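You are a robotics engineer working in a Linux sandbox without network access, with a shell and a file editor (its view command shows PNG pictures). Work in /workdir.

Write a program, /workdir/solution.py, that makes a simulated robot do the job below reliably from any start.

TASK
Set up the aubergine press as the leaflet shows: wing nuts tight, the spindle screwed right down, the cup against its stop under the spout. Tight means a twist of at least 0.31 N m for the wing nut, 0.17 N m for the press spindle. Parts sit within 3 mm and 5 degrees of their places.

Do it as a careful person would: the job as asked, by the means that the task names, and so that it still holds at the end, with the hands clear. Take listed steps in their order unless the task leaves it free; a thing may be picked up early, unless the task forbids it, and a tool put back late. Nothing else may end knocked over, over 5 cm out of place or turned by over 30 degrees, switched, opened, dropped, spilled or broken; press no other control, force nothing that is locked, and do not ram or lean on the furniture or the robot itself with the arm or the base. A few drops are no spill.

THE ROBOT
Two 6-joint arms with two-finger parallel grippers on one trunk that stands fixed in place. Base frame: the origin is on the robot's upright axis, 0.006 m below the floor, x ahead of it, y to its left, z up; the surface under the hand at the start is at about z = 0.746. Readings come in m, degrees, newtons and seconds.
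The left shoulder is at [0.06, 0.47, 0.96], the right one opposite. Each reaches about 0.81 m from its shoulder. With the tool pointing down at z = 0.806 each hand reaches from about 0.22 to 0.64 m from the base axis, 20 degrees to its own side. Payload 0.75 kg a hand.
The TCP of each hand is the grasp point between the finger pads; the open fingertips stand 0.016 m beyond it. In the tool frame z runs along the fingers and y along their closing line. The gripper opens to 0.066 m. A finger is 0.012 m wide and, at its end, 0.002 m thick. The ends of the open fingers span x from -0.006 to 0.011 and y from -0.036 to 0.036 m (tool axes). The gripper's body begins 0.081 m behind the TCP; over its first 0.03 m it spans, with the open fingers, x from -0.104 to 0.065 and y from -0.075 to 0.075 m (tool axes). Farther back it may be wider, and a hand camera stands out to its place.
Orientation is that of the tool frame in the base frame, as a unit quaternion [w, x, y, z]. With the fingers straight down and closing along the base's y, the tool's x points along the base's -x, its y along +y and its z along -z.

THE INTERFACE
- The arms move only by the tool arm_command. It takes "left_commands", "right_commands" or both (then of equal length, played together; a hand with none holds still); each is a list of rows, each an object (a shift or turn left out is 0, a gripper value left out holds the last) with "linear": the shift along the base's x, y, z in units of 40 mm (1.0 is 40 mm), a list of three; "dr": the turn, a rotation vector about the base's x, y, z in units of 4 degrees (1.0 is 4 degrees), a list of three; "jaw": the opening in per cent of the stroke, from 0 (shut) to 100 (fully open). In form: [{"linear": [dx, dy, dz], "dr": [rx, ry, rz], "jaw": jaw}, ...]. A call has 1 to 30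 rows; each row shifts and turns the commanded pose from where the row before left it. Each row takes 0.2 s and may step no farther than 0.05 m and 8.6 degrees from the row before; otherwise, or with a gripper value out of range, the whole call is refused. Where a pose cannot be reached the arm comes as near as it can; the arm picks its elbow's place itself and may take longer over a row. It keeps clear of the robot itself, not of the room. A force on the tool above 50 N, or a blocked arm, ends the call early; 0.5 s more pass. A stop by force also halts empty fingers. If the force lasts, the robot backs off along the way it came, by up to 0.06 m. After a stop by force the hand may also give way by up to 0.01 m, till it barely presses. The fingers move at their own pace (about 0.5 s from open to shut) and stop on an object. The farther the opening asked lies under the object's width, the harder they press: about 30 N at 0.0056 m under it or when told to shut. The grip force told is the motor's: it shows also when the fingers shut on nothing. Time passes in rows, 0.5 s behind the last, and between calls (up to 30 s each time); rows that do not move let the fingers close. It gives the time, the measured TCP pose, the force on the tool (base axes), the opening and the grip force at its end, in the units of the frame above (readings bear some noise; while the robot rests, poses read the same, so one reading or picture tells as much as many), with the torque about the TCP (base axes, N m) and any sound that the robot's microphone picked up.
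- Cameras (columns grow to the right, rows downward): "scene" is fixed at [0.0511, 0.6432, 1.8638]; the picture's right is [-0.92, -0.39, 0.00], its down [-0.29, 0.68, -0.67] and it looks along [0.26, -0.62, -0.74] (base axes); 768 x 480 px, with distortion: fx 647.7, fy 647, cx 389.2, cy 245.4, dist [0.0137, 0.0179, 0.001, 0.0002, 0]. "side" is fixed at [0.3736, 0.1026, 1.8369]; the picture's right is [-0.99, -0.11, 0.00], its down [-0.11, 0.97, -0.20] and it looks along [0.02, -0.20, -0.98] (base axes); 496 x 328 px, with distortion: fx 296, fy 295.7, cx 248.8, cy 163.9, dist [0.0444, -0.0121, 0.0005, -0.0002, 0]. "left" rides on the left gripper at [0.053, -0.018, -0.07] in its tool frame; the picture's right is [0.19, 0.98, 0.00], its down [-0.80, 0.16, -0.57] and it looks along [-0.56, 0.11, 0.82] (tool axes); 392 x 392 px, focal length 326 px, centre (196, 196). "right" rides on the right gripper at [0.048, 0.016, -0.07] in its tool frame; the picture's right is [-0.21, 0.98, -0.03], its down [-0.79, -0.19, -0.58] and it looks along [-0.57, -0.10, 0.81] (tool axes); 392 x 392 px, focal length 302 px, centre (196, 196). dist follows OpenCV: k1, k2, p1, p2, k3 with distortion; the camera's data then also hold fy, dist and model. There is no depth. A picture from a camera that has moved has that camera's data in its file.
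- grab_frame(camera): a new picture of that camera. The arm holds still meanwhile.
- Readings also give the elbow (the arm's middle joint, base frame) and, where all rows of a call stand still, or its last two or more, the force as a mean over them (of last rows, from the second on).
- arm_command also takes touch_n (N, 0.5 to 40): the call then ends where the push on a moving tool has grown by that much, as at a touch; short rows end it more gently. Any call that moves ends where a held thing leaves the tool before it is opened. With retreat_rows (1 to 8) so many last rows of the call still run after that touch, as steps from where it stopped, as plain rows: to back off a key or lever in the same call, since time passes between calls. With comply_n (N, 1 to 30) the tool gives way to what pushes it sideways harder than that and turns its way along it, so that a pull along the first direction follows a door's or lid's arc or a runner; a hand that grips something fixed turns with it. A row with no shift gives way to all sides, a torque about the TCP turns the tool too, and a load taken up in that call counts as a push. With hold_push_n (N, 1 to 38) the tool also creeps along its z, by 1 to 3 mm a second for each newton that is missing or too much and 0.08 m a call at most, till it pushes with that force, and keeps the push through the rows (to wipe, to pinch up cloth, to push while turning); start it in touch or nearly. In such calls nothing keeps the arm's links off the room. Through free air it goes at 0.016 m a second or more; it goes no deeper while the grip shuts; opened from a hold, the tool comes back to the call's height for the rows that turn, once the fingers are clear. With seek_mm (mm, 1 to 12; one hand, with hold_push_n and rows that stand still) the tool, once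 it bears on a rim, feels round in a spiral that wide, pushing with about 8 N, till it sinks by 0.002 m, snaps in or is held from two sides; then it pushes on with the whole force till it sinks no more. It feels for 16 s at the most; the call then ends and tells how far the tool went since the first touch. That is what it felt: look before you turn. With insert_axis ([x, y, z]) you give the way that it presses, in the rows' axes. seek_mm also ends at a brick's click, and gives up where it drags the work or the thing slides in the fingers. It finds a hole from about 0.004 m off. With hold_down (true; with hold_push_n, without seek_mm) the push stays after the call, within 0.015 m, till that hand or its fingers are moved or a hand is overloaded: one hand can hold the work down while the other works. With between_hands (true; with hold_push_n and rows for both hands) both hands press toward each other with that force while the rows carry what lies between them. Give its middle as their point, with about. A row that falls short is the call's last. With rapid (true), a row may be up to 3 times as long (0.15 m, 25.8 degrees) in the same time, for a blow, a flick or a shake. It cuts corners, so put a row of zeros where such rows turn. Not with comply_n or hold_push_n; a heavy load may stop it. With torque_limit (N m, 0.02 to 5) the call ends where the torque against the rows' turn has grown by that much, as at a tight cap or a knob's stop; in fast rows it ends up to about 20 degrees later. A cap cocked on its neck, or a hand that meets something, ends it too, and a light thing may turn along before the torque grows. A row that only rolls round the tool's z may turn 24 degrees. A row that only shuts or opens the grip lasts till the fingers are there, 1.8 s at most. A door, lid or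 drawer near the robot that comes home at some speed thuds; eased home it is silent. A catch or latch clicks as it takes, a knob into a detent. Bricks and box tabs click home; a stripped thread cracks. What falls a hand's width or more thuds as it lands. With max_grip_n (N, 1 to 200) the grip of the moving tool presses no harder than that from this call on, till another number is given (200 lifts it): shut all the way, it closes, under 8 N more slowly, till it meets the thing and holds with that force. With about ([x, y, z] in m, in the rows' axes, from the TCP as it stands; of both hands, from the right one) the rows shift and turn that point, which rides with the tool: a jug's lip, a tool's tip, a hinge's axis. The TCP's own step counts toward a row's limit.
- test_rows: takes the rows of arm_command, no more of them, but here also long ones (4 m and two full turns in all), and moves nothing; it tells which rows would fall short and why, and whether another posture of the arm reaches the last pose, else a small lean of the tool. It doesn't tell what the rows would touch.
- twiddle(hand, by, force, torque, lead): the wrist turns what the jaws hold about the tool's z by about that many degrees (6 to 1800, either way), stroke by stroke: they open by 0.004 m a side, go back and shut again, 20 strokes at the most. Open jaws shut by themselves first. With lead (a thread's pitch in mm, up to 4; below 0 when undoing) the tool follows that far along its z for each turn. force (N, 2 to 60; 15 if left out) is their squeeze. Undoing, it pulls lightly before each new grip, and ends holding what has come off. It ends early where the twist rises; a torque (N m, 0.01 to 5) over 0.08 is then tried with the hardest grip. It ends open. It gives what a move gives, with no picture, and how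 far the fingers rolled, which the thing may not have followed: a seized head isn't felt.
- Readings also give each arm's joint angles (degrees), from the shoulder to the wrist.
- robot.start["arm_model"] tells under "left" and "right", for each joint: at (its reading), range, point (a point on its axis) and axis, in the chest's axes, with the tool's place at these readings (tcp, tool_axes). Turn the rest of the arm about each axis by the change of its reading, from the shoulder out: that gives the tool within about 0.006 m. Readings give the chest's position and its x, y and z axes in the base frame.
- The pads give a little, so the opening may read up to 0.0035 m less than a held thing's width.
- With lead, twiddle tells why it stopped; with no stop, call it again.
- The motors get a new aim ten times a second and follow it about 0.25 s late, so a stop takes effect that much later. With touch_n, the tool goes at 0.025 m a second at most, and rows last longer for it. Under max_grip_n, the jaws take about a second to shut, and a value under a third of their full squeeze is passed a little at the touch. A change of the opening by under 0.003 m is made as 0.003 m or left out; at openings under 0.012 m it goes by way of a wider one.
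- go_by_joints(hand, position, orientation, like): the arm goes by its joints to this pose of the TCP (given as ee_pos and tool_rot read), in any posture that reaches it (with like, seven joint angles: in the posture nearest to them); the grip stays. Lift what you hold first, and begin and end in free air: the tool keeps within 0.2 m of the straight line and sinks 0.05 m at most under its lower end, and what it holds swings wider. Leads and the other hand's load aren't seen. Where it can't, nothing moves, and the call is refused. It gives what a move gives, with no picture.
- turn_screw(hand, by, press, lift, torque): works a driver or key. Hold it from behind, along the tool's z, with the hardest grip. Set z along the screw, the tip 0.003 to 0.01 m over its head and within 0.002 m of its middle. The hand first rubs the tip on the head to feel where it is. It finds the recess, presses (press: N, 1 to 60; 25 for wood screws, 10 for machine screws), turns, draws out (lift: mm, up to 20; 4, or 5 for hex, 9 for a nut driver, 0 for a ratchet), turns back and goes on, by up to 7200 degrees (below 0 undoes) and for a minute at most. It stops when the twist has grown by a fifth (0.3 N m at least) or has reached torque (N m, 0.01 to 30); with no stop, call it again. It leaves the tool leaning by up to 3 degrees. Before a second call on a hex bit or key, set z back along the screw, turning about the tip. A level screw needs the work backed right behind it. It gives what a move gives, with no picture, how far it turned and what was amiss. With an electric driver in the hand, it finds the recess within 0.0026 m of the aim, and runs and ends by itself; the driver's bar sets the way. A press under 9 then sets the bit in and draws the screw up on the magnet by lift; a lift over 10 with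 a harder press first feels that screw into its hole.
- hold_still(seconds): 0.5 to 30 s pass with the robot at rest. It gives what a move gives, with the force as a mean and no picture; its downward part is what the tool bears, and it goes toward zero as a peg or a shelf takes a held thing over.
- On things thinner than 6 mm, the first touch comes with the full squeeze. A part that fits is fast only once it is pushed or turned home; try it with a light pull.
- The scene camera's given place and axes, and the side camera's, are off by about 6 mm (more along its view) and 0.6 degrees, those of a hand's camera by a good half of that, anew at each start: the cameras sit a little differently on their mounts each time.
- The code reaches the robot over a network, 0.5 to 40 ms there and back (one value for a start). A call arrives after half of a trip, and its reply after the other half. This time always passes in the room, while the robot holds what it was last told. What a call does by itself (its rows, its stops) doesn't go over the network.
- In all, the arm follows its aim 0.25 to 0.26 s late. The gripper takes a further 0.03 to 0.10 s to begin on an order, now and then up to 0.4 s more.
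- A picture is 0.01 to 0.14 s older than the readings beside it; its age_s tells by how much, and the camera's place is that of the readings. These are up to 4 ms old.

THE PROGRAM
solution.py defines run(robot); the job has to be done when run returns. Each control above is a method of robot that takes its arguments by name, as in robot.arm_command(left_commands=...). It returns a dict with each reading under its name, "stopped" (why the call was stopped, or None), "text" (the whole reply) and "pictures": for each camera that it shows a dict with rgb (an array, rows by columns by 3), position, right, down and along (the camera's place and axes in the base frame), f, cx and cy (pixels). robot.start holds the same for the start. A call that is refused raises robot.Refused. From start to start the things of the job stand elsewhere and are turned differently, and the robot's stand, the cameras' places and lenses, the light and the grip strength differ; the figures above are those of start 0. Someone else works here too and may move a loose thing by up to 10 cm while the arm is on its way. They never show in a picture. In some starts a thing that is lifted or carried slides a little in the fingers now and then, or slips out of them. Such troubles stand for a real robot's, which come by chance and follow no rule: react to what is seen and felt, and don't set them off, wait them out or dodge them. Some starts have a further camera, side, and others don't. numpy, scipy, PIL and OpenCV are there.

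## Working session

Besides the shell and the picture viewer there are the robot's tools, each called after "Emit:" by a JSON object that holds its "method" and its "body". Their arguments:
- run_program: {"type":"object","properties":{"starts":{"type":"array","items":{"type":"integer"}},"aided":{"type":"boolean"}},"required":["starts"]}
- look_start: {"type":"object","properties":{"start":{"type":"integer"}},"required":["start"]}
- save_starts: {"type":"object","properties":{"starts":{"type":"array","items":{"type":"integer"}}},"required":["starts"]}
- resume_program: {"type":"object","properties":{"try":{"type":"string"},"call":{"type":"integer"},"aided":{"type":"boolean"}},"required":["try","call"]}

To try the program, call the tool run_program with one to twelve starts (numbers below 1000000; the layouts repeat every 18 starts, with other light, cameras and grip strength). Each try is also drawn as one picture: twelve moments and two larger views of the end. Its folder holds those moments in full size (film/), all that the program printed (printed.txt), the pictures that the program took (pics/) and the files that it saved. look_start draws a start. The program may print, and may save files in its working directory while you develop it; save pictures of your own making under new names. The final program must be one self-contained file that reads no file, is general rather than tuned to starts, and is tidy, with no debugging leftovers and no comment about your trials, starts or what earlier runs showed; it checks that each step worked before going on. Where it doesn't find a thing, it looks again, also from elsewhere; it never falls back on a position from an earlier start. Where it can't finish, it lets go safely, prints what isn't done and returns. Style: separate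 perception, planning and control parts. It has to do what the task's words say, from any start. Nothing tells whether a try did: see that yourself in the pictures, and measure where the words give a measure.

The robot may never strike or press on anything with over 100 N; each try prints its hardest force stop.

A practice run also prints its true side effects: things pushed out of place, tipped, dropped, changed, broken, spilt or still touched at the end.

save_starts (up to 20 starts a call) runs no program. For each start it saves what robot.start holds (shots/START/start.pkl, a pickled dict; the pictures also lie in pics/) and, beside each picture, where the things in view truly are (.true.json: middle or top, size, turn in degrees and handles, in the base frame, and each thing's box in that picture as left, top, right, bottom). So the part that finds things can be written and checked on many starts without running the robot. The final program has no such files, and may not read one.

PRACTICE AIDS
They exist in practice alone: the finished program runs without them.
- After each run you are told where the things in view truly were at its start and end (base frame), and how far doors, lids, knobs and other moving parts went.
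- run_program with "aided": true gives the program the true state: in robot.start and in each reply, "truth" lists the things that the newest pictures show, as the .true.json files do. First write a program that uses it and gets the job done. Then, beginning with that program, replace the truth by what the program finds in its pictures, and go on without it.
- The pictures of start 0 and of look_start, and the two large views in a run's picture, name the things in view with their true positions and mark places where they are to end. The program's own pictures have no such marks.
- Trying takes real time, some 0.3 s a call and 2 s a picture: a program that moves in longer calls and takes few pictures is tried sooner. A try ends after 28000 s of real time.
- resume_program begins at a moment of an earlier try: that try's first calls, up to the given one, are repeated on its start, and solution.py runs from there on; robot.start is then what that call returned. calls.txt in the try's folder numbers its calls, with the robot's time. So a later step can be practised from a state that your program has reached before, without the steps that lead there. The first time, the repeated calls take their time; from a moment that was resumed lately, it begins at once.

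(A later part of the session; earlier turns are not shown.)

```bash
cd /workdir && cat src/h_job.py
```

```text
# ======================================================================================
# Skills: looking, taking, setting down, screwing
# ======================================================================================

# Viewpoints high above the table: bearing from the shoulder toward the middle, reach, height, turn, lean, roll.
SURVEY = ((0, 0.28, 1.09, 0, -25, 0), (5, 0.42, 1.12, 25, -10, 15), (8, 0.49, 1.10, 60, 15, 0),
          (20, 0.40, 1.06, -15, 5, -20), (25, 0.29, 1.14, 10, -15, 0), (30, 0.44, 1.06, -35, -15, 0),
          (35, 0.56, 1.10, 20, 40, 20), (42, 0.42, 1.12, 0, 0, -15), (45, 0.58, 1.06, -45, 25, 0),
          (55, 0.45, 1.06, 15, -15, 10), (58, 0.48, 1.10, -70, 5, -10), (50, 0.58, 1.08, -10, 45, 0))
WING_FORCE = 30  # N; on a wing that is a twist of about 0.5 N m
KNOB_SQUEEZE = 12  # N; the knob's lobes prise the fingers apart at about 0.6 N m


class Skills:
    def __init__(self, robot):
        self.link = Link(robot)
        self.rig = Rig(robot.start)
        self.scene = Scene(self.rig)
        self.planner = Planner(self.rig, self.scene)
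        self.arms = {hand: Arm(self.link, self.rig, hand) for hand in SIDE}
        self.origins = {}
        self.fixed_cameras = [name for name in robot.start["pictures"] if name not in SIDE]

    @property
    def plan(self):
        self.planner.note_arms(self.link.joints(), self.link.openings())
        return self.planner

    def view(self, camera):
        return self.rig.view(camera, self.link.picture(camera), self.link.joints(), self.link.openings())

    def move(self, hand, q):
        persist(lambda: self.arms[hand].travel(self.plan.route(hand, q), 0.7 if hand in self.scene.held else 1.0))

    def rest_posture(self, hand):
        return inverse(hand, Pose(shoulder(hand) + [0.24, 0.1 * SIDE[hand], 0.13], tool_axes(20 * DEG * SIDE[hand], 0)))

    def is_parked(self, hand):
        return np.abs(self.arms[hand].q - self.rest_posture(hand)).max() < 5 * DEG

    def park(self, hand):
        if not self.is_parked(hand):
            self.move(hand, self.rest_posture(hand))

    def survey(self, offset=0.0):
        """Pictures of the whole table from both hands and the fixed cameras."""
        views = [self.view(camera) for camera in self.fixed_cameras]
        for hand, arm in self.arms.items():
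            inward = -SIDE[hand] * DEG
            for way, reach, height, turn, lean, roll in SURVEY:
                place = level(shoulder(hand)) + reach * along(way * inward + offset) + height * UP
                axes = tool_axes((way + turn) * inward, lean * DEG, roll * inward)
                arm.travel([arm.q, inverse(hand, Pose(place, axes))])
                views.append(self.view(hand))
            arm.travel([arm.q, self.rest_posture(hand)])
        return views

    def get_ready(self):
        """Calibrates the arms and finds the press and its parts."""
        for hand, arm in self.arms.items():
            arm.travel([arm.q, self.rest_posture(hand)])
            arm.relax()
        views, missing = [], ["table"]
        for offset in (0, 8 * DEG, -8 * DEG):
            views += self.survey(offset)
            calibrate(self.rig, views)
            missing = self.scene.search_all(views)
            if not missing:
                return
        raise Trouble("not found: " + ", ".join(missing))

    def look(self, hand, points, distance, count=2, screens=(), views=()):
        """Adds pictures of these points by one hand's camera, each from another side."""
        views = list(views)
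        for _ in range(count):
            self.move(hand, self.plan.lookout(hand, points, distance, [v.pose.p for v in views], screens))
            views.append(self.view(hand))
        return views

    def refit(self, name, views, spread):
        """Corrects where a thing stands; tells whether all the views show it there."""
        thing = self.scene.things[name]
        fits = [self.scene.fit(name, thing.at(thing.pose.turned(turn * DEG * UP)), views, spread)
                for turn in ((0, 45, 90, 135) if thing.kind == "nut" else (0,))]
        fit = max(filter(None, fits), key=lambda f: f.quality + 0.04 * (f is fits[0]), default=None)
        if fit and fit.weakest > 0.75 * GOOD_FIT[fit.thing.kind]:
            self.scene.things[name] = fit.thing
            return True
        return False

    def refit_held(self, hand, views, spread):
        fit = EdgeFit(self.rig, self.scene.held[hand], views, spread, self.scene.others(None), hand)
        if fit.quality > 0.9 * GOOD_FIT[fit.thing.kind]:
            self.scene.held[hand] = fit.thing
            return True
        return False

    def find(self, name):
        """Looks for a thing that is not where it was: about that place first, then all over the table."""
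        last = self.scene.things[name]
        hand = "left" if last.pose.p[1] > -0.05 else "right"
        self.park(OTHER[hand])
        below = level(last.pose.p) + self.rig.table * UP
        around = np.array([below + 0.08 * along(a * DEG) + 0.02 * UP for a in range(0, 360, 45)])
        views = self.look(hand, around, 0.36, 3, [Thing("zone", Pose(below), solids=[Tube(130, 0, 60)])])
        if not self.scene.search_again(name, views + [self.view(camera) for camera in self.fixed_cameras]):
            self.park(hand)
            if not self.scene.search_again(name, self.survey()):
                raise Trouble(f"the {name} is not to be found")

    def reach(self, name, hand, hold, opening):
        """Takes two close looks at a thing and sets the open fingers about it; tells whether it was at its place."""
        arm, things = self.arms[hand], self.scene.things
        self.park(OTHER[hand])
        arm.jaws(JAW_STROKE)
        eye = approach(things[name].pose @ hold)[0] @ self.rig.mount(hand).p
        self.move(hand, self.plan.lookout(hand, things[name].surface()[::4], 0.19, [eye]))
        views = [self.view(hand)]
        if not self.refit(name, views, upright_leeway(PARTS[name], 2)):
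            return False
        self.move(hand, self.rig.joints(hand, approach(things[name].pose @ hold)[0]))
        views.append(self.view(hand))
        if not any(self.refit(name, chosen, upright_leeway(PARTS[name], 2)) for chosen in (views, views[1:])):
            return False
        _, above, grasp = approach(things[name].pose @ hold)
        arm.jaws(opening)
        arm.slide(above)
        arm.relax()
        arm.settle(above, aside=1.5 * MM, height=4 * MM)
        if not self.scene.has_gone(name, [self.view(hand)], 0.6):
            arm.slide(grasp.shifted(2 * MM * UP), 0.25)
            if arm.tool.p[2] - grasp.p[2] < 12 * MM and arm.settle(grasp, height=1.3 * MM):
                return True
        say("REACH failed", arm.miss(grasp, (0, 0, 0))[:3] / MM)
        arm.relax()
        self.withdraw(hand)
        return False

    def grasp(self, hand, thing, grip, force):
        """Shuts the fingers; tells whether they stopped at the thing's width."""
        arm = self.arms[hand]
        arm.jaws(0.0, force)
        say("opening %.1f for %.1f" % (arm.opening / MM, grip.width * thing.scale))
        return arm.opening > 1 * MM and -4.5 < arm.opening / MM - grip.width * thing.scale < 3 + 0.1 * grip.width

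    def take(self, name, leg):
        """Picks a thing up; tells whether that worked."""
        hand, things = leg.hold.hand, self.scene.things
        arm = self.arms[hand]
        things[name] = things[name].at(leg.start)
        if not self.reach(name, hand, leg.hold.tool, opening_for(leg.hold.grip)):
            return False
        if not self.grasp(hand, things[name], leg.hold.grip, HANDLING[PARTS[name]].force):
            arm.jaws(opening_for(leg.hold.grip))
            self.withdraw(hand)
            return False
        held = arm.tool.inverse() @ things[name].pose
        held = held.shifted([0, leg.hold.tool.inverse().p[1] - held.p[1], 0])
        self.origins[hand] = name, things[name].pose
        self.scene.held[hand] = things.pop(name).at(held)
        arm.lift(HANDLING[PARTS[name]].lift * MM)
        say("load %.1f" % arm.load, tr(PARTS[name], arm.tool.p))
        self.refit_held(hand, [self.view(hand)], leeway((1.5, 1, 1.5), (3, 3, 3)))
        return True

    def measure(self, hand, base, points):
        """Sees, with both hands' cameras, where the held thing is against its base."""
        views = self.look(OTHER[hand], points, 0.17 + norm(np.ptp(points, axis=0)) / 2, views=[self.view(hand)])
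        self.park(OTHER[hand])
        if base:
            self.refit(base, views, leeway((1.5, 1.5, 1), (0, 0, 0.3 * (base in SYMMETRY))))
        return any(self.refit_held(hand, views, leeway((2 * wide,) * 3, (3 * wide,) * 3)) for wide in (1, 3))

    def tool_for(self, hand, pose):
        """The tool's pose that brings the held thing to this pose."""
        return pose @ self.scene.held[hand].pose.inverse()

    def withdraw(self, hand):
        away, above, _ = approach(self.arms[hand].tool)
        self.arms[hand].slide(above, 0.3)
        self.arms[hand].slide(away)

    def let_go(self, hand, pose=None):
        """Opens the hand, takes it away, and notes where the thing comes to rest."""
        arm = self.arms[hand]
        held, width = self.scene.held.pop(hand), arm.opening
        self.scene.things[self.origins[hand][0]] = held.at(pose or arm.tool @ held.pose)
        arm.load = 0.0
        arm.relax()
        arm.jaws(width + 8 * MM)
        arm.jaws(width + 21 * MM)
        self.withdraw(hand)

    def insert(self, hand, base, seat, depth):
        """Lowers the held thing into its seat, a pose in its base's frame, which it enters from this height."""
        arm, things = self.arms[hand], self.scene.things
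        for _ in range(4):
            pose = things[base].pose @ seat if base else seat
            hover = (depth + HOVER) * UP + 1.5 * MM * arm.load * unit(level(shoulder(hand) - pose.p))
            self.move(hand, self.rig.joints(hand, self.tool_for(hand, pose).shifted(hover)))
            arm.relax()
            surface = self.scene.held[hand].at(pose.shifted((depth + HOVER / 2) * UP)).surface()
            if not self.measure(hand, base, surface[surface[:, 2] < surface[:, 2].min() + 0.03][::3]):
                continue
            pose = things[base].pose @ seat if base else seat
            goal, point = self.tool_for(hand, pose), self.scene.held[hand].pose.p
            if self.enter(arm, goal, point, depth):
                if not base or self.scene.held[hand].kind not in THREADS or self.engage(hand):
                    return
            arm.relax()
            arm.slide(arm.tool.shifted((depth + HOVER + arm.miss(goal, point)[2]) * UP), 0.3)
        raise Trouble(f"the {self.origins[hand][0]} does not go into its seat")

    def enter(self, arm, goal, point, depth):
        """Lines a held point up above a rim and lowers it to the goal; tells whether it got there."""
        arm.slide(goal.shifted((depth + 15 * MM) * UP), 0.3)
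        arm.relax()
        arm.settle(goal.shifted((depth + 11 * MM) * UP), point, 0.9 * MM, 4 * MM, 0.8 * DEG)
        if depth > 15 * MM:
            if arm.lower(goal.shifted((depth - 9 * MM) * UP), point) > 0:
                say("blocked at the rim")
                return False
            arm.slide(goal.shifted(6 * MM * UP), 0.3)
        left = arm.lower(goal.shifted(-10 * MM * UP), point) - 10 * MM
        say("left %.1f" % (left / MM), tr(self.scene.held[arm.hand].kind, arm.tool @ point))
        return left < 4 * MM

    def engage(self, hand):
        """Turns the held thing into its thread; tells whether it then withstands a light pull."""
        arm = self.arms[hand]
        start, axis = arm.tool, arm.tool @ self.scene.held[hand].pose.p
        angle = -self.plan.room_to_turn(hand, axis)
        arm.swing(axis, angle, start.turned(angle * UP, axis).shifted(-3 * MM * UP), 0.5)
        low = arm.tool
        try:
            arm.slide(low.shifted(10 * MM * UP), 0.2)
        except Halted:
            return True
        risen = arm.tool.p[2] - low.p[2]
        say("engage %.0f risen %.1f" % (angle / DEG, risen / MM), tr(self.scene.held[hand].kind, axis), arm.opening)
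        arm.relax()
        return risen < 5 * MM

    def centre(self, hand, pose):
        """Slides the held thing, just clear of what it stands on, to this pose."""
        arm, point = self.arms[hand], self.scene.held[hand].pose.p
        goal = self.tool_for(hand, pose.shifted(((arm.tool @ point)[2] - pose.p[2] + 1.5 * MM) * UP))
        way = level(goal.p - arm.tool.p)
        if norm(way) > 8 * MM:
            arm.slide(goal.shifted(-4 * MM * unit(way)), 0.15)
        arm.settle(goal, point, 0.6 * MM, 1.2 * MM, tries=8)
        say("centred", arm.miss(goal, point)[:3] / MM, tr(self.scene.held[hand].kind, arm.tool @ point))

    def put_back(self, hand):
        """Sets the held thing down where it was taken or, failing that, on what is below it."""
        arm = self.arms[hand]
        try:
            self.insert(hand, None, self.origins[hand][1], HANDLING[self.scene.held[hand].kind].lift * MM - 20 * MM)
        except Trouble:
            if arm.opening > 1 * MM:
                arm.lower(arm.tool.shifted((self.rig.table + 0.02 - arm.tool.p[2]) * UP))
        self.let_go(hand)

    def make_safe(self):
        """Frees the hands after a mishap; tells whether a thing has slipped out of one."""
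        lost = False
        for hand, arm in self.arms.items():
            if hand in self.scene.held:
                arm.jaws(0.0, HANDLING[self.scene.held[hand].kind].force)
                if arm.opening > 1 * MM:
                    self.put_back(hand)
                else:
                    lost = True
                    self.let_go(hand)
            elif not self.is_parked(hand):
                arm.jaws(arm.opening + 16 * MM)
                self.withdraw(hand)
        return lost

    def note_turn(self, name, turn):
        """Notes that a thing has been turned, and has gone along its thread."""
        thing = self.scene.things[name]
        sunk = THREADS[thing.kind].pitch * thing.scale * MM * turn / (2 * math.pi)
        self.scene.things[name] = thing.at(thing.pose.turned(turn * UP).shifted(sunk * UP))

    def screw_nut(self, name):
        """Pushes a started nut round by its wings, half a turn a stroke, until it is tight."""
        things, stance = self.scene.things, self.plan.stance(name)
        arm, bears = self.arms[stance.hand], False
        say("STANCE", stance.hand, np.degrees(stance[1:]), "%.0f" % (bearing(things[name].pose.p - shoulder(arm.hand)) / DEG))
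        self.park(OTHER[arm.hand])
        arm.jaws(0.0)
        self.move(arm.hand, self.rig.joints(arm.hand, poke_pose(things[name], stance, math.pi).shifted(HOVER * UP)))
        for _ in range(40):
            self.refit(name, [self.view(arm.hand)], leeway((0.6, 0.6, 0.6), (0, 0, 10)))
            nut, angle = things[name], stroke_start(things[name], stance)
            facing, angle = squared(stance, angle) if bears else (stance, angle)
            say("STROKE", bears, "%.0f" % (angle / DEG), nut.pose.p / MM, "%.0f" % (nut.pose.yaw / DEG % 180), tr("nut", nut.pose.p))
            start = poke_pose(nut, facing, angle)
            arm.slide(start.shifted(HOVER * UP), 1.0)
            arm.relax()
            arm.slide(start)
            arm.settle(start, FINGER_END, 1.5 * MM, 2 * MM, 3 * DEG, 4)
            stuck = sweep(arm, nut, facing)
            tight, bears = bears and stuck and press_home(arm, nut, facing), stuck
            self.note_turn(name, poke_place(nut, facing, arm.tool)[0] - angle + WING_GAP)
            arm.relax()
            if tight:
                return self.withdraw(arm.hand)
            arm.slide(arm.tool.shifted(HOVER * UP), 1.0)
            arm.slide(poke_pose(things[name], stance, math.pi).shifted(HOVER * UP), 1.0)
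        raise Trouble(f"the {name} does not get tight")

    def screw_spindle(self, name):
        """Turns a started spindle by its knob, a sixth of a turn a stroke, until it is tight."""
        things, stance = self.scene.things, self.plan.stance(name)
        arm, start = self.arms[stance.hand], knob_pose(things[name], stance, stroke_start(things[name], stance))
        say("STANCE", stance.hand, np.degrees(stance[1:]), "%.0f" % (bearing(things[name].pose.p - shoulder(arm.hand)) / DEG))
        if not self.reach(name, arm.hand, things[name].pose.inverse() @ start, JAW_STROKE):
            raise Trouble(f"the {name} is not on its thread")
        for _ in range(80):
            tight = False
            if self.grasp(arm.hand, things[name], KNOB, KNOB_SQUEEZE):
                before = arm.heading
                tight = wrench(arm, things[name], stance)
                self.note_turn(name, wrap(arm.heading - before))
                say("stroke %.0f" % (wrap(arm.heading - before) / DEG), things[name].pose.p / MM, "%.0f" % (things[name].pose.yaw / DEG % 60), tr("spindle"))
            arm.relax()
            arm.jaws(JAW_STROKE)
            if tight:
                return self.withdraw(arm.hand)
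            self.swing_back(name, stance)
        raise Trouble(f"the {name} does not get tight")

    def swing_back(self, name, stance):
        """Takes the open fingers round the knob to where the next stroke begins, as the hand's camera sees it."""
        arm, things = self.arms[stance.hand], self.scene.things
        angle = stroke_start(things[name], stance)
        for _ in range(3):
            turn = wrap(stance.heading + angle - arm.heading)
            arm.swing(things[name].pose.p, turn, knob_pose(things[name], stance, angle), 1.2)
            views = [self.view(arm.hand)]
            if not self.refit(name, views, leeway((0.7, 0.7, 0.7), (0, 0, 6))):
                self.refit(name, views, leeway((2, 2, 2), (0, 0, 20)))
            planned, angle = angle, stroke_start(things[name], stance)
            if abs(angle - planned) < 6 * DEG:
                break
        arm.settle(knob_pose(things[name], stance, angle), (0, 0, 0), 1.5 * MM, 2 * MM, 2 * DEG, 6)


def sweep(arm, nut, stance):
    """Pushes a wing round to the far side with the fingers' end; tells whether it stuck on the way."""
    tolerance, step = np.array([1.2 * MM, 1.2 * MM, 1.5 * MM, 3 * DEG, 3 * DEG, 3 * DEG]), 20 * DEG
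    angle, drag, stalls = poke_place(nut, stance, arm.tool)[0], 1.0, 0
    for _ in range(24):
        goal = max(angle - step, SWEEP_END)
        force = drag * along(stance.heading + goal - WING_LEAD - 90 * DEG)
        arm.nudge(poke_pose(nut, stance, goal), FINGER_END, tolerance, force=force)
        before, angle = angle, poke_place(nut, stance, arm.tool)[0]
        say("   sweep %.0f drag %.1f" % (angle / DEG, drag), np.array(poke_place(nut, stance, arm.tool)[1:]), (tr("nut", nut.pose.p) + "]").split("]")[1][:11], "%.0f" % norm(arm.link.reply[arm.hand + "_force"]))
        drag = float(np.clip(drag + 1.5 * (angle - goal) / step, 1, 8))
        stalls = stalls + 1 if before - angle < step / 4 else 0
        if stalls == 3 or angle < SWEEP_END + step / 2:
            break
    return stalls == 3


def press_home(arm, nut, stance):
    """Pushes ever harder on a wing that has stuck; tells whether it bore the whole force far enough out."""
    first = angle = poke_place(nut, stance, arm.tool)[0]
    for share in (0.3, 0.5, 0.7, 0.85, 1.0, 1.0):
        force = share * WING_FORCE * along(stance.heading + angle - WING_LEAD - 90 * DEG)
        try:
            arm.press(poke_pose(nut, stance, angle), force)
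        except Halted:
            return False
        angle, radius, height = poke_place(nut, stance, arm.tool)
        say("   press %.0f N: %.0f r %.1f z %.1f" % (share * WING_FORCE, angle / DEG, radius, height), (tr("nut", nut.pose.p) + "]").split("]")[1][:11], np.round(arm.link.reply[arm.hand + "_force"] @ rot_z(bearing(-force))), (arm.aim + arm.band(arm.q)[0] - arm.q) / DEG)
        if first - angle > 40 * DEG or not (14.5 < radius < 23 and 7 < height < 18):
            return False
    return True


def wrench(arm, spindle, stance):
    """Turns the gripped knob to the stroke's end; tells whether it stopped so hard that it prised the fingers apart."""
    narrowest = arm.opening
    for _ in range(7):
        angle = wrap(arm.heading - stance.heading)
        if angle < 3 * DEG - KNOB_SWING:
            break
        goal = max(angle - 16 * DEG, -KNOB_SWING)
        arm.swing(spindle.pose.p, goal - angle, knob_pose(spindle, stance, goal))
        say("   wrench", self_text(arm), tr("spindle")[20:])
        narrowest = min(narrowest, arm.opening)
        if arm.opening > narrowest + 1.2 * MM and arm.twist > 0.17:
            return True
    return False
```

```bash
cd /workdir && cat src/i_steps.py && cat ov.sh lg.sh && cat tmp/cl.py && cat dev/wrap.py && cat exp/all.py exp/s4.py
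```

```text
# ======================================================================================
# The job
# ======================================================================================

BAR_SEAT = PLATE_TOP + TUBE_LENGTH
Step = namedtuple("Step", "name base point rim slack run_up", defaults=(None, 0.0))
Step.__doc__ = """A part, what it goes onto, its place there, and the height at which it first meets that. For a part
that nothing centres: how far off it may end, and how far in front of its place it is set down (mm)."""
STEPS = (
    Step("basket", "press", (0, 0, DISH_FLOOR), 81, 2.8),
    Step("plunger", "basket", (0, 0, 53), 81, 1.8),
    Step("first tube", "press", (0, ROD_OFFSET, PLATE_TOP), ROD_TOP),
    Step("second tube", "press", (0, -ROD_OFFSET, PLATE_TOP), ROD_TOP),
    Step("crossbar", "press", (0, 0, BAR_SEAT), ROD_TOP),
    Step("first nut", "press", (0, ROD_OFFSET, ROD_TOP), ROD_TOP),
    Step("second nut", "press", (0, -ROD_OFFSET, ROD_TOP), ROD_TOP),
    Step("spindle", "crossbar", (0, 0, BOSS_TOP), BOSS_TOP),
    Step("cup", "press", (CUP_PLACE + 1.3, 0, PLATE_TOP), PLATE_TOP, 2.2, 24),
)


def place_of(step, scene):
    base, kind = scene.things[step.base], PARTS[step.name]
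    poses = spun(Pose(base.point(*step.point), rot_z(base.pose.yaw + 90 * DEG)), 180 if kind == "crossbar" else 10)
    if kind == "crossbar":  # its holes leave room for a cant, which eases a long reach
        poses = [pose.turned(cant * DEG * pose.r[:, 0], pose @ (BAR_TOP / 3 * MM * UP))
                 for pose in poses for cant in (0, -4, 4, -8, 8)]
    entry = base.pose.r @ [-step.run_up, 0, step.rim - step.point[2]] * base.scale * MM + HOVER * UP
    return Place(poses, entry, -30 * DEG * (kind in THREADS))


class Job(Skills):
    def deal(self, first, second):
        """Shares two like parts between their two places in the easier way."""
        things = self.scene.things
        twins, costs = (things[first.name], things[second.name]), []
        for order in (twins, twins[::-1]):
            things[first.name], things[second.name] = order
            costs.append(self.plan.carry(first.name, place_of(first, self.scene))[0])
            del things[first.name]
            costs[-1] += self.plan.carry(second.name, place_of(second, self.scene))[0]
        say("deal", np.array(costs))
        things[first.name], things[second.name] = twins if costs[0] <= costs[1] else twins[::-1]

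    def bring(self, step):
        """Carries a part to its seat or, if it has to change hands, to a free place on the table."""
        things, place = self.scene.things, place_of(step, self.scene)
        cost, leg, spare = self.plan.carry(step.name, place)
        if cost == math.inf:
            raise Trouble(f"no hand can carry the {step.name} from where it lies")
        hand = leg.hold.hand
        say("LEG", step.name, hand, "%.2f" % leg.cost, "relay" if spare else "", "lean %.0f" % (180 - leg.hold.tool.tilt / DEG), "cant %.0f" % (leg.goal.tilt / DEG), leg.hold.grip[:2])
        if not self.take(step.name, leg):
            self.find(step.name)
        elif spare:
            self.insert(hand, None, leg.goal, 0.0)
            self.let_go(hand, leg.goal)
        else:
            inward = things[step.base].pose.inverse()
            self.insert(hand, step.base, inward @ leg.goal.shifted(level(place.entry)), place.entry[2] - HOVER)
            if step.slack:
                self.centre(hand, things[step.base].pose @ inward @ leg.goal)
            yaw = (self.arms[hand].tool @ self.scene.held[hand].pose).yaw
            self.let_go(hand, Pose(things[step.base].point(*step.point), rot_z(yaw)))

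    def offset(self, step):
        return self.scene.things[step.name].pose.p - self.scene.things[step.base].point(*step.point)

    def near_place(self, step):
        return norm(level(self.offset(step))) < 0.02

    def in_place(self, step):
        """Looks whether a part sits where it belongs."""
        things, kind = self.scene.things, PARTS[step.name]
        things[step.name] = things[step.name].at(things[step.name].pose.shifted(-max(self.offset(step)[2], 0) * UP))
        points, views = things[step.name].surface()[::4], []
        hand = min(SIDE, key=lambda side: norm(self.arms[side].tool.p - points.mean(0)))
        spread = upright_leeway(kind, 2) + leeway((0, 0, 1), (1, 1, 0))
        self.arms[hand].jaws(JAW_STROKE)
        for count in (2, 1, 1):
            views = self.look(hand, points, 0.14 + norm(np.ptp(points, axis=0)) / 2, count, views=views)
            self.refit(step.base, views[-2:], leeway((1.5, 1.5, 1), (0, 0, 0.3 * (step.base in SYMMETRY))))
            if any(self.refit(step.name, views[-2:], wide * spread) for wide in (1, 3)):
                break
        else:
            self.find(step.name)
        offset, sunk = self.offset(step) / MM, THREADS[kind].travel if kind in THREADS else 0
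        say("CHECK", step.name, offset, "tilt %.1f" % (things[step.name].pose.tilt / DEG), tr(kind, things[step.name].pose.p))
        return (norm(offset[:2]) < (step.slack or 3.5) and -6 - sunk < offset[2] < 3
                and things[step.name].pose.tilt < 4.5 * DEG)

    def tighten(self, step):
        """Screws a part down and checks that it has gone the whole way."""
        (self.screw_spindle if step.name == "spindle" else self.screw_nut)(step.name)
        thing = self.scene.things[step.name]
        say("TIGHT", step.name, self.offset(step) / MM, tr(PARTS[step.name], thing.pose.p))
        if not self.in_place(step) or self.offset(step)[2] / MM > 2.5 - THREADS[thing.kind].travel * thing.scale:
            raise Trouble(f"the {step.name} binds before it is down")

    def assemble(self, step):
        """Goes on, from whatever the cameras show, until a part is in its place."""
        mishaps, upset, lost = 0, False, False
        for _ in range(14):
            try:
                if upset:
                    lost = self.make_safe() or lost
                if lost and not self.near_place(step):
                    self.find(step.name)
                upset = lost = False
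                if self.near_place(step) and self.in_place(step):
                    return self.tighten(step) if PARTS[step.name] in THREADS else None
                self.bring(step)
            except Trouble as mishap:
                say("MISHAP", mishap)
                mishaps, upset = mishaps + 1, True
                if mishaps == 5:
                    raise mishap
        raise Trouble(f"the {step.name} could not be brought to its place")

    def work(self):
        for step, following in zip(STEPS, STEPS[1:] + STEPS[:1]):
            say("=====", step.name, "clock %.0f" % self.link.reply["clock"])
            if PARTS[step.name] == PARTS[following.name]:
                self.deal(step, following)
            self.assemble(step)
            self.scene.loose.remove(step.name)

    def clear_hands(self):
        for _, hand in itertools.product(range(3), SIDE):
            with suppress(Trouble):
                if self.scene.held:
                    self.make_safe()
                try:
                    self.park(hand)
                except Trouble:
                    self.withdraw(hand)


def run(robot):
    job = Job(robot)
    try:
        job.get_ready()
        job.work()
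        print("The press is set up.")
    except Trouble as trouble:
        print(f"Stopped: {trouble}. Not done:", ", ".join(s.name for s in STEPS if s.name in job.scene.loose))
    finally:
        job.clear_hands()
#!/bin/bash
# overview of runs
for d in runs/$1*; do echo "#### $d"; grep "=====\|MISHAP\|STOPPED\|SOUND\|REACH\|blocked at\|REFUSED" $d/say.txt | sed 's/experiment>work>assemble>//; s/; the commanded pose is now the measured one//; s/(the readings are from after the stop)//; s/stopped in row [0-9]* //; s/the force on the tool passed its limit at//; s/>persist><lambda>//; s/>travel>follow//; s/===== //; s/ clock//; s/  */ /g' | awk '{k=$0; sub(/^\[[0-9]+\] /,"",k); if(k==p){n++}else{if(p!="")printf("%s%s | ",f,(n>1?" x" n:"")); p=k; f=$0; n=1}} END{print f}' | cut -c1-${2:-1500}; done
#!/bin/bash
# lg.sh RUN FROMPATTERN [TOPATTERN]
sed -n "/$2/,/${3:-real time}/p" runs/$1/say.txt | grep "^\[" | sed 's/experiment>work>assemble>//; s/; the commanded pose is now the measured one//; s/(the readings are from after the stop)//; s/stopped in //; s/  */ /g'
from rl import *
R=Run(sys.argv[1]); h=sys.argv[2]; kind=sys.argv[5] if len(sys.argv)>5 else None
np.set_printoptions(precision=1,suppress=True,linewidth=250)
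for n in range(int(sys.argv[3]),int(sys.argv[4])+1):
    c=R.calls[n]; r=c['reply']
    if c['name']=='grab_frame' or not(h+'_commands' in c['args'] or c['args'].get('hand')==h): continue
    st=c['state']['arms'][h]; q=R.q(n,h); tool=R.rig(n).tool(h,q)
    T=[t for t in R.truth(n) if kind and kind in t['name']]; t=min(T,key=lambda t:norm(np.array(t['centre'])-tool.p)) if T else None
    w=[x for x in c['where'].split('>') if x not in('persist','<lambda>','travel','follow')]
    print(n,'>'.join(w[-2:]),tool.p/MM,'q',np.round(q/DEG)[1:5],'a-q',((st['aim']-q)/DEG)[:5],'L%.0f'%st['load'],'F',np.round(r[h+'_force']),'o%.1f'%(r[h+'_opening']/MM),t and '%s y%.0f t%s'%(t['centre'],t['yaw'],t['tilt']),(r['stopped'] or '')[28:50])


# ---- development wrapper ----
import pickle,time,base64,zlib,traceback
np.set_printoptions(precision=2,suppress=True,linewidth=220)
DEV=dict(calls=[],fits=[],views={},n=0,job=None,t0=time.time())
def _pt(t): return (t.kind,t.pose.p.copy(),t.pose.r.copy(),t.scale)
def _tp(t): return Thing(t[0],Pose(t[1],t[2]),t[3])
def _snap(j):
    return dict(mounts={k:(m.p,m.r) for k,m in j.rig.mounts.items()},errors={k:e.copy() for k,e in j.rig.errors.items()},table=j.rig.table,
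        things={k:_pt(t) for k,t in j.scene.things.items()},held={k:_pt(t) for k,t in j.scene.held.items()},
        arms={h:{k:(v.copy() if hasattr(v,'copy') else v) for k,v in vars(a).items() if k not in('link','rig')} for h,a in j.arms.items()},fixed=list(j.fixed_cameras),loose=set(j.scene.loose),origins={h:(n,p.p,p.r) for h,(n,p) in j.origins.items()})
def _restore(j,s):
    j.rig.mounts={k:Pose(*m) for k,m in s['mounts'].items()}; j.rig.errors=s['errors']; j.rig.table=s['table']
    j.scene.things.update({k:_tp(t) for k,t in s['things'].items()}); j.scene.held.update({k:_tp(t) for k,t in s['held'].items()})
    for h,a in j.arms.items(): vars(a).update(s['arms'][h])
    j.fixed_cameras=s['fixed']; j.scene.loose=s.get('loose',set(PARTS)); j.origins={h:(o[0],Pose(*o[1:])) for h,o in s.get('origins',{}).items()}
_LOG=open('say.txt','w')
def say(*a): print('[%d]'%DEV['n'],*a,flush=True,file=_LOG)
class _Robot:
    def __init__(s,r,start=None): s.r=r; s.start=start or r.start; s.Refused=r.Refused
    def __getattr__(s,name):
        def f(**k):
            if DEV['calls'] and DEV['job']:
                a=DEV['calls'][-1]['state']['arms']; st=DEV['calls'][-1]['state']=_snap(DEV['job'])
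                for h in a: st['arms'][h]={**a[h],'bias':st['arms'][h]['bias']}
            DEV['n']+=1
            where='>'.join(f.name for f in traceback.extract_stack()[4:-1] if f.name not in('call','send','<listcomp>'))
            try: r=getattr(s.r,name)(**k)
            except s.Refused as e: say('REFUSED',name,e); raise
            if r.get('stopped'): say('STOPPED',r['stopped'],where)
            if r.get('truth'): DEV['truth']={**DEV.get('truth',{}),'now':r['truth']}
            for l in r['text'].splitlines():
                if 'sound' in l or 'heard' in l: say('SOUND',l,where)
            small={**r,'pictures':{n:{a:b for a,b in p.items() if a!='rgb'} for n,p in (r.get('pictures') or {}).items()}}
            DEV['calls'].append(dict(n=DEV['n'],name=name,args=k,reply=small,where=where,state=_snap(DEV['job'])))
            return r
        return f
_vi=View.__init__
def _view_init(s,*a):
    _vi(s,*a); s.n=DEV['n']; DEV['views'][s.n]=(s.name,s.joints,s.openings)
View.__init__=_view_init
_fi=EdgeFit.__init__
def _fit_init(s,rig,guess,views,spread,others=(),hand=None):
    _fi(s,rig,guess,views,spread,others,hand)
    DEV['fits'].append(dict(n=DEV['n'],guess=_pt(guess),thing=_pt(s.thing),views=[v.n for v in views],spread=spread,others=[_pt(o) for o in others],hand=hand,quality=s.quality,count=s.count))
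    if len(views)<9: say('  fit#%d'%(len(DEV['fits'])-1),guess.kind,hand or '',[v.n for v in views],'q%.2f n%d'%(s.quality,s.count),'d',s.change[:3]/MM,s.change[3:6]/DEG)
EdgeFit.__init__=_fit_init
def run(robot):
    R=pickle.loads(zlib.decompress(base64.b64decode(RESUME))) if RESUME else None
    j=DEV['job']=(globals().get('Job') or Skills)(_Robot(robot,R and {**R['reply'],**{k:v for k,v in robot.start.items()},'pictures':{}}))
    if R: _restore(j,R['state']); DEV['n']=R['n']
    try: experiment(j)
    except Exception as e: say(traceback.format_exc()); print('FAILED',DEV['n'],repr(e),'>'.join(f.name for f in traceback.extract_tb(e.__traceback__)[2:]))
    finally:
        say('real time %.0f s, cpu %.0f s'%(time.time()-DEV['t0'],time.process_time()))
        pickle.dump({k:DEV[k] for k in('calls','fits','views')},open('log.pkl','wb'))
TN={'basket':'basket','plunger':'plunger','tube':'tube','crossbar':'crossbar','nut':'nut','spindle':'spindle','cup':'cup','block':'block'}
def tr(kind,near=None):
    T=[t for t in DEV.get('truth',{}).get('now',[]) if kind in t['name']]
    if near is not None and T: T=[min(T,key=lambda t:norm(np.array([*t['centre'][:2],t['foot_top_z'][0]])-near))]
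    return ' ; '.join('%s yaw %s tilt %s z %s'%(t['centre'],t['yaw'],t['tilt'],t['foot_top_z'])+''.join(' %s=%s'%kv for kv in t.items() if kv[0] not in('name','centre','yaw','tilt','foot_top_z','size')) for t in T)
def self_text(a):
    r=a.link.reply; return 'head %.1f F %s T %s roll %.2f open %.1f'%(a.heading/DEG,r[a.hand+'_force'],r[a.hand+'_ft_torque'],-a.tool.r[:,2]@r[a.hand+'_ft_torque'],a.opening/MM)
def rng(j,h,tool,c):
    ok=lambda a: strain(j.rig.joints(h,tool.turned(a*DEG*UP,c)))<math.inf
    lo=hi=0
    while ok(lo-3) and lo>-180: lo-=3
    while ok(hi+3) and hi<180: hi+=3
    return lo,hi
def rep(j,h,tag,kind='nut',i=0):
    a=j.arms[h]; r=j.link.reply
    say(tag,tr(kind).split(';')[i],'F',r[h+'_force'],'T',r[h+'_ft_torque'],'open %.1f'%(a.opening/MM),'aim-q',(a.aim+a.band(a.q)[0]-a.q)/DEG)
def experiment(j):
    try:
        j.get_ready()
        for n,t in j.scene.things.items(): say(n,t.pose.p/MM,'%.1f %.3f'%(t.pose.yaw/DEG,t.scale))
        j.work(); print('DONE')
    finally:
        j.clear_hands()
        j.view('scene'); say('clock %.0f'%j.link.reply['clock'])
def experiment(j):
    h='left'; a=j.arms[h]; a.load=0; things=j.scene.things; step=STEPS[5]
    a.relax()
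    held=j.scene.held[h]; point=held.pose.p
    pose=Pose(things['press'].point(*step.point),rot_z((a.tool@held.pose).yaw)); goal=j.tool_for(h,pose)
    say(j.enter(a,goal,point,0.0),j.engage(h))
    j.let_go(h,Pose(pose.p,rot_z((a.tool@held.pose).yaw)))
    for step in STEPS[5:]:
        say("=====", step.name, "clock %.0f" % j.link.reply["clock"]); j.assemble(step); j.scene.loose.remove(step.name)
    j.clear_hands()
```

```bash
cd /workdir && ./ov.sh 022 2500
```

```text
#### runs/022_start18
[59] basket 113 | [79] STOPPED (right hand): the arm was blocked bring>take>lift>slide | [80] MISHAP the right arm was stopped: (right hand): the arm was blocked | [82] STOPPED (right hand): 50 N make_safe>put_back>insert>move x3 | [111] STOPPED (right hand): 50 N bring>take>lift>slide | [113] STOPPED (right hand): the arm was blocked bring>take>lift>slide | [114] MISHAP the right arm was stopped: (right hand): the arm was blocked | [116] STOPPED (right hand): 50 N make_safe>put_back>insert>move x3 | [148] STOPPED (right hand): 50 N bring>take>lift>slide x2 | [152] STOPPED (right hand): the arm was blocked bring>take>lift>slide | [153] MISHAP the right arm was stopped: (right hand): the arm was blocked | [155] STOPPED (right hand): 50 N make_safe>put_back>insert>move x3 | [197] STOPPED (right hand): the arm was blocked bring>take>lift>slide | [198] MISHAP the right arm was stopped: (right hand): the arm was blocked | [200] STOPPED (right hand): 50 N make_safe>put_back>insert>move x3 | [229] STOPPED (right hand): 50 N bring>take>lift>slide x3 | [234] MISHAP the right arm was stopped: (right hand): 50 N  | [236] STOPPED (right hand): 50 N experiment>clear_hands>make_safe>put_back>insert>move
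#### runs/022_start21
[59] basket 115 | [76] STOPPED (right hand): 50 N bring>take>lift>slide x3 | [81] MISHAP the right arm was stopped: (right hand): 50 N  | [83] STOPPED (right hand): 50 N make_safe>put_back>insert>move x3 | [127] STOPPED (right hand): the arm was blocked bring>take>lift>slide | [128] MISHAP the right arm was stopped: (right hand): the arm was blocked | [130] STOPPED (right hand): 50 N make_safe>put_back>insert>move x3 | [211] STOPPED (right hand): the arm was blocked bring>take>lift>slide | [212] MISHAP the right arm was stopped: (right hand): the arm was blocked | [214] STOPPED (right hand): 50 N make_safe>put_back>insert>move x3 | [296] plunger 581 | [353] first tube 684 | [410] second tube 798 | [470] crossbar 902 | [534] first nut 1004 | [901] STOPPED (left hand): 60 N tighten>screw_nut>sweep>nudge | [903] STOPPED (left hand): 53 N tighten>screw_nut>sweep>nudge | [905] STOPPED (left hand): 63 N tighten>screw_nut>sweep>nudge | [933] STOPPED (left hand): 80 N tighten>screw_nut>sweep>nudge | [975] STOPPED (left hand): 67 N tighten>screw_nut>sweep>nudge | [1012] second nut 1589 | [1382] STOPPED (right hand): 50 N tighten>screw_nut>press_home>press x4 | [1460] spindle 2159 | [1888] cup 2972
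#### runs/022_start22
[58] basket 108 | [86] STOPPED (left hand): the arm was blocked bring>take>lift>slide | [87] MISHAP the left arm was stopped: (left hand): the arm was blocked | [89] STOPPED (left hand): 50 N make_safe>put_back>insert>move x3 | [118] STOPPED (left hand): 50 N bring>take>lift>slide x3 | [123] MISHAP the left arm was stopped: (left hand): 50 N  | [125] STOPPED (left hand): 50 N make_safe>put_back>insert>move x3 | [165] STOPPED (left hand): the arm was blocked bring>take>lift>slide | [166] MISHAP the left arm was stopped: (left hand): the arm was blocked | [168] STOPPED (left hand): 50 N make_safe>put_back>insert>move x3 | [194] STOPPED (left hand): the arm was blocked bring>take>lift>slide | [195] MISHAP the left arm was stopped: (left hand): the arm was blocked | [197] STOPPED (left hand): 50 N make_safe>put_back>insert>move x3 | [311] plunger 546 | [456] first tube 795 | [508] second tube 899 | [560] crossbar 993 | [612] first nut 1082 | [910] second nut 1484 | [1449] spindle 2182 | [1798] cup 2859 | [1816] STOPPED (left hand): the held thing left the tool bring>insert>move | [1817] MISHAP the left arm was stopped: (left hand): the held thing left the tool
#### runs/022_start24
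[59] basket 115 | [104] plunger 232 | [151] first tube 314 | [239] second tube 488 | [290] crossbar 581 | [346] first nut 677 | [690] second nut 1112 | [1079] spindle 1645 | [1523] cup 2513
#### runs/022_start26
[59] basket 114 | [149] plunger 314 | [211] first tube 419 | [309] second tube 611 | [360] crossbar 710 | [407] first nut 796 | [735] STOPPED (left hand): the arm was blocked tighten>screw_nut>press_home>press | [761] second nut 1234 | [1126] spindle 1717 | [1550] cup 2487 | [1628] STOPPED (left hand): 50 N bring>insert>move x3 | [1633] MISHAP the left arm was stopped: (left hand): 50 N  | [1635] STOPPED (left hand): 50 N make_safe>put_back>insert>move x3 | [1734] MISHAP the cup is not to be found
#### runs/022_start28
[58] basket 114 | [72] STOPPED (left hand): the held thing left the tool bring>take>lift>slide | [73] MISHAP the left arm was stopped: (left hand): the held thing left the tool | [135] plunger 302 | [298] first tube 572 | [391] second tube 750 | [444] crossbar 851 | [497] first nut 941 | [814] second nut 1344 | [1261] STOPPED (right hand): 50 N tighten>screw_nut>press_home>press x2 | [1505] MISHAP the second nut does not get tight x4 | [3474] spindle 4494 | [3885] cup 5387
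#### runs/022_start34
[59] basket 115 | [73] STOPPED (right hand): the arm was blocked bring>take>lift>slide | [74] MISHAP the right arm was stopped: (right hand): the arm was blocked | [76] STOPPED (right hand): 50 N make_safe>put_back>insert>move x3 | [103] STOPPED (right hand): the arm was blocked bring>take>lift>slide | [104] MISHAP the right arm was stopped: (right hand): the arm was blocked | [106] STOPPED (right hand): 50 N make_safe>put_back>insert>move x3 | [147] STOPPED (right hand): the arm was blocked bring>take>lift>slide | [148] MISHAP the right arm was stopped: (right hand): the arm was blocked | [150] STOPPED (right hand): 50 N make_safe>put_back>insert>move x3 | [177] STOPPED (right hand): the arm was blocked bring>take>lift>slide | [178] MISHAP the right arm was stopped: (right hand): the arm was blocked | [180] STOPPED (right hand): 50 N make_safe>put_back>insert>move x3 | [227] STOPPED (right hand): the arm was blocked bring>take>lift>slide | [228] MISHAP the right arm was stopped: (right hand): the arm was blocked | [230] STOPPED (right hand): 50 N experiment>clear_hands>make_safe>put_back>insert>move
#### runs/022_start35
[59] basket 111 | [110] plunger 239 | [165] first tube 331 | [260] second tube 514 | [307] crossbar 604 | [362] first nut 695 | [827] second nut 1269 | [1477] spindle 2083 | [1863] cup 2828 | [1973] MISHAP the cup does not go into its seat
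```

```bash
cd /workdir && cat src/a_geom.py src/e_scene.py
```

```text
"""Sets up the aubergine press with two soft six-joint arms.

Parts of this file: geometry, shapes, perception, planning, control, and the job itself.
Lengths are in metres and angles in radians unless a name says otherwise.
"""
import itertools
import math
from collections import namedtuple
from contextlib import suppress

import cv2
import numpy as np
from scipy import ndimage, sparse
from scipy.optimize import least_squares
from scipy.sparse.csgraph import connected_components
from scipy.spatial import ConvexHull
from scipy.spatial.transform import Rotation

DEG = math.pi / 180
MM = 1e-3
UP = np.array([0.0, 0.0, 1.0])
SIDE = {"left": 1.0, "right": -1.0}
OTHER = {"left": "right", "right": "left"}


class Trouble(Exception):
    """A step did not work out."""


# ======================================================================================
# Geometry and kinematics
# ======================================================================================

UPPER_ARM, FOREARM, HAND_LENGTH = 0.3059, 0.3000, 0.1997
ELBOW_CRANK = 11.2 * DEG


def norm(v):
    return np.linalg.norm(v, axis=-1)


def unit(v):
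    v = np.asarray(v, float)
    return v / np.maximum(np.linalg.norm(v, axis=-1, keepdims=True), 1e-12)


def level(v):
    return np.asarray(v, float) * [1.0, 1.0, 0.0]


def bearing(v):
    return math.atan2(v[1], v[0])


def along(heading):
    return np.array([math.cos(heading), math.sin(heading), 0.0])


def wrap(angle, period=2 * math.pi):
    return (angle + period / 2) % period - period / 2


def rot(vector):
    return cv2.Rodrigues(np.asarray(vector, float))[0]


def rotvec(matrix):
    return Rotation.from_matrix(matrix).as_rotvec()


def rot_z(a):
    c, s = math.cos(a), math.sin(a)
    return np.array([[c, -s, 0.0], [s, c, 0.0], [0.0, 0.0, 1.0]])


def rot_y(a):
    c, s = math.cos(a), math.sin(a)
    return np.array([[c, 0.0, s], [0.0, 1.0, 0.0], [-s, 0.0, c]])


def skew(v):
    s = np.zeros(v.shape + (3,))
    s[..., 0, 1], s[..., 0, 2], s[..., 1, 2] = -v[..., 2], v[..., 1], -v[..., 0]
    return s - np.swapaxes(s, -1, -2)


class Pose:
    """A rigid frame: origin p, axes in the columns of r."""

    def __init__(self, p=(0.0, 0.0, 0.0), r=None):
        self.p = np.array(p, float)
        self.r = np.eye(3) if r is None else r

    def __matmul__(self, other):
        if isinstance(other, Pose):
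            return Pose(self.p + self.r @ other.p, self.r @ other.r)
        return np.asarray(other, float) @ self.r.T + self.p

    def inverse(self):
        return Pose(-self.r.T @ self.p, self.r.T)

    def local(self, points):
        return (points - self.p) @ self.r

    def shifted(self, by):
        return Pose(self.p + by, self.r)

    def turned(self, vector, about=None):
        r = rot(vector)
        return Pose(self.p if about is None else about + r @ (self.p - about), r @ self.r)

    def minus(self, other):
        """The shift and the turn that lead from the other frame to this one."""
        return np.concatenate([self.p - other.p, rotvec(self.r @ other.r.T)])

    @property
    def yaw(self):
        return bearing(self.r[:, 0])

    @property
    def tilt(self):
        return math.acos(max(-1.0, min(1.0, self.r[2, 2])))


def tool_axes(heading, lean, roll=0.0):
    """Fingers leaning from straight down toward the heading; without roll they close level."""
    return rot_z(heading) @ rot_y(math.pi - lean) @ rot_z(roll)


def shoulder(hand):
    return np.array([0.06, 0.47 * SIDE[hand], 0.96])


def skeleton(hand, q):
    """Elbow, wrist and tool pose of the nominal arm."""
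    m = -SIDE[hand]
    waist = rot_z(m * q[0])
    elbow = shoulder(hand) + UPPER_ARM * (waist @ rot_y(q[1] + ELBOW_CRANK))[:, 2]
    forearm = waist @ rot_y(q[1] + q[2])
    wrist = elbow + FOREARM * forearm[:, 2]
    r = forearm @ rot_z(m * q[3]) @ rot_y(q[4]) @ rot_z(m * q[5])
    return elbow, wrist, Pose(wrist + HAND_LENGTH * r[:, 2], r)


def forward(hand, q):
    return skeleton(hand, q)[2]


def inverse(hand, tool):
    """Joints of the nominal arm, elbow up; beyond its reach the arm comes out stretched."""
    m = -SIDE[hand]
    w = tool.p - HAND_LENGTH * tool.r[:, 2] - shoulder(hand)
    d = math.sqrt(w @ w)
    c = max(-1.0, min(1.0, (d * d - UPPER_ARM ** 2 - FOREARM ** 2) / (2 * UPPER_ARM * FOREARM)))
    bend = math.acos(c)
    q1 = math.acos(w[2] / d) - math.atan2(FOREARM * math.sin(bend), UPPER_ARM + FOREARM * c) - ELBOW_CRANK
    q2 = bend + ELBOW_CRANK
    e = (rot_z(bearing(w)) @ rot_y(q1 + q2)).T @ tool.r
    return np.array([m * bearing(w), q1, q2, m * math.atan2(e[1, 2], e[0, 2]),
                     math.acos(max(-1.0, min(1.0, e[2, 2]))), m * math.atan2(e[2, 1], -e[2, 0])])


def jacobian(hand, q, point=(0.0, 0.0, 0.0)):
    """How a point of the tool frame shifts, and the tool turns, with each joint."""
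    elbow, wrist, tool = skeleton(hand, q)
    m = -SIDE[hand]
    across = rot_z(m * q[0])[:, 1]
    axes = np.array([m * UP, across, across, m * unit(wrist - elbow), tool.r @ rot_z(-m * q[5])[:, 1], m * tool.r[:, 2]])
    hinges = np.array([shoulder(hand), shoulder(hand), elbow, wrist, wrist, wrist])
    return np.hstack([np.cross(axes, tool @ point - hinges), axes]).T


def straight(start, goal, count):
    way = goal.minus(start)
    return [start.turned(t * way[3:]).shifted(t * way[:3]) for t in np.linspace(0, 1, count)]


def read_pose(reply, hand):
    w, x, y, z = reply[hand + "_tool_rot"]
    return Pose(reply[hand + "_ee_pos"], Rotation.from_quat([x, y, z, w]).as_matrix())


# ======================================================================================
# Perception: what stands where
# ======================================================================================

PARTS = {"block": "block", "basket": "basket", "plunger": "plunger", "crossbar": "crossbar", "cup": "cup",
         "first tube": "tube", "second tube": "tube", "spindle": "spindle", "first nut": "nut", "second nut": "nut"}
FOOT_HEIGHTS = {"tube": (32.5, 0.0), "spindle": (5.0,)}
GOOD_FIT = {"press": 0.55, "leaflet": 0.4, "block": 0.58, "crossbar": 0.66, "basket": 0.55, "plunger": 0.55, "cup": 0.55,
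            "tube": 0.5, "spindle": 0.52, "nut": 0.54}


def yaws_to_try(kind):
    period = SYMMETRY.get(kind)
    if period == 360:
        return np.radians(np.arange(-45, 46, 3))
    return np.radians(np.arange(0, period, 15 if kind in ("nut", "spindle") else 3)) if period else [0.0]


def upright_leeway(kind, shift_mm, scale=0.0):
    turn = 0 if kind not in SYMMETRY else 8 if kind in ("nut", "spindle") else 2
    return leeway((shift_mm, shift_mm, 0.6), (0.7 * (kind == "tube"),) * 2 + (turn,), scale)


class Scene:
    """The things that stand somewhere, by name, and those in the hands, in their tool frames."""

    def __init__(self, rig):
        self.rig, self.things, self.held, self.loose = rig, {}, {}, set(PARTS)

    def others(self, name):
        return [thing for other, thing in self.things.items() if other != name]

    def fit(self, name, guess, views, spread):
        """The fitted thing, or None if the views don't bear it out."""
        fit = EdgeFit(self.rig, guess, views, spread, self.others(name))
        return fit if fit.quality > GOOD_FIT[guess.kind] else None

    def vacant(self, name, guess):
        """Whether no other thing takes up that place."""
        return all(np.mean(other.distance(guess.surface()) < 4 * MM) < 0.45 for other in self.others(name))

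    def search(self, name, guesses, table_map, allowed=lambda thing: True, scale_spread=0.0):
        """Looks all over the table for a thing that stands as high, and is as large, as one of the guesses."""
        fits = []
        for guess in guesses:
            candidates = table_map.candidates(guess, yaws_to_try(guess.kind))
            for candidate in itertools.islice((c for c in candidates if allowed(c) and self.vacant(name, c)), 4):
                fits.append(self.fit(name, candidate, table_map.views, upright_leeway(guess.kind, 4, scale_spread)))
        best = max(filter(None, fits), key=lambda fit: fit.quality * fit.count ** 0.1, default=None)
        if best:
            self.things[name] = best.thing
        return best

    def search_part(self, name, table_map):
        kind, scale = PARTS[name], self.things["press"].scale
        feet = [Pose((self.rig.table + height * scale * MM) * UP) for height in FOOT_HEIGHTS.get(kind, (0.0,))]
        return self.search(name, [Thing(kind, foot, scale) for foot in feet], table_map)

    def has_gone(self, name, views, share=0.85):
        """Whether the views show the thing's place well, but not the thing."""
        fit = EdgeFit(self.rig, self.things[name], views, upright_leeway(PARTS[name], 2), self.others(name))
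        return fit.count > 100 and fit.quality < share * GOOD_FIT[PARTS[name]]

    def search_again(self, name, views):
        """Looks for a thing that has moved, and for the loose things that moved with it; tells whether it was found."""
        names = [other for other in PARTS if other == name or other in self.loose and self.has_gone(other, views)]
        last, table_map = {other: self.things.pop(other) for other in names}, TableMap(self.rig, views)
        missing = [other for other in names if not self.search_part(other, table_map)]
        self.things.update({other: last[other] for other in missing})
        return name not in missing

    def search_all(self, views):
        """Looks for the press and all about it; gives the names of the parts that are missing."""
        table_map, floor = TableMap(self.rig, views), Pose(self.rig.table * UP)
        self.things.clear()
        if not self.search("press", [Thing("press", floor, s) for s in (0.92, 1.0)], table_map, scale_spread=0.03):
            return ["press"]
        self.search("leaflet", [Thing("leaflet", floor, s) for s in (0.96, 1.0, 1.04)], table_map,
                    lambda thing: self.things["press"].pose.local(thing.pose.p)[0] > 0.15, 0.02)
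        return [name for name in PARTS if not self.search_part(name, table_map)]
```

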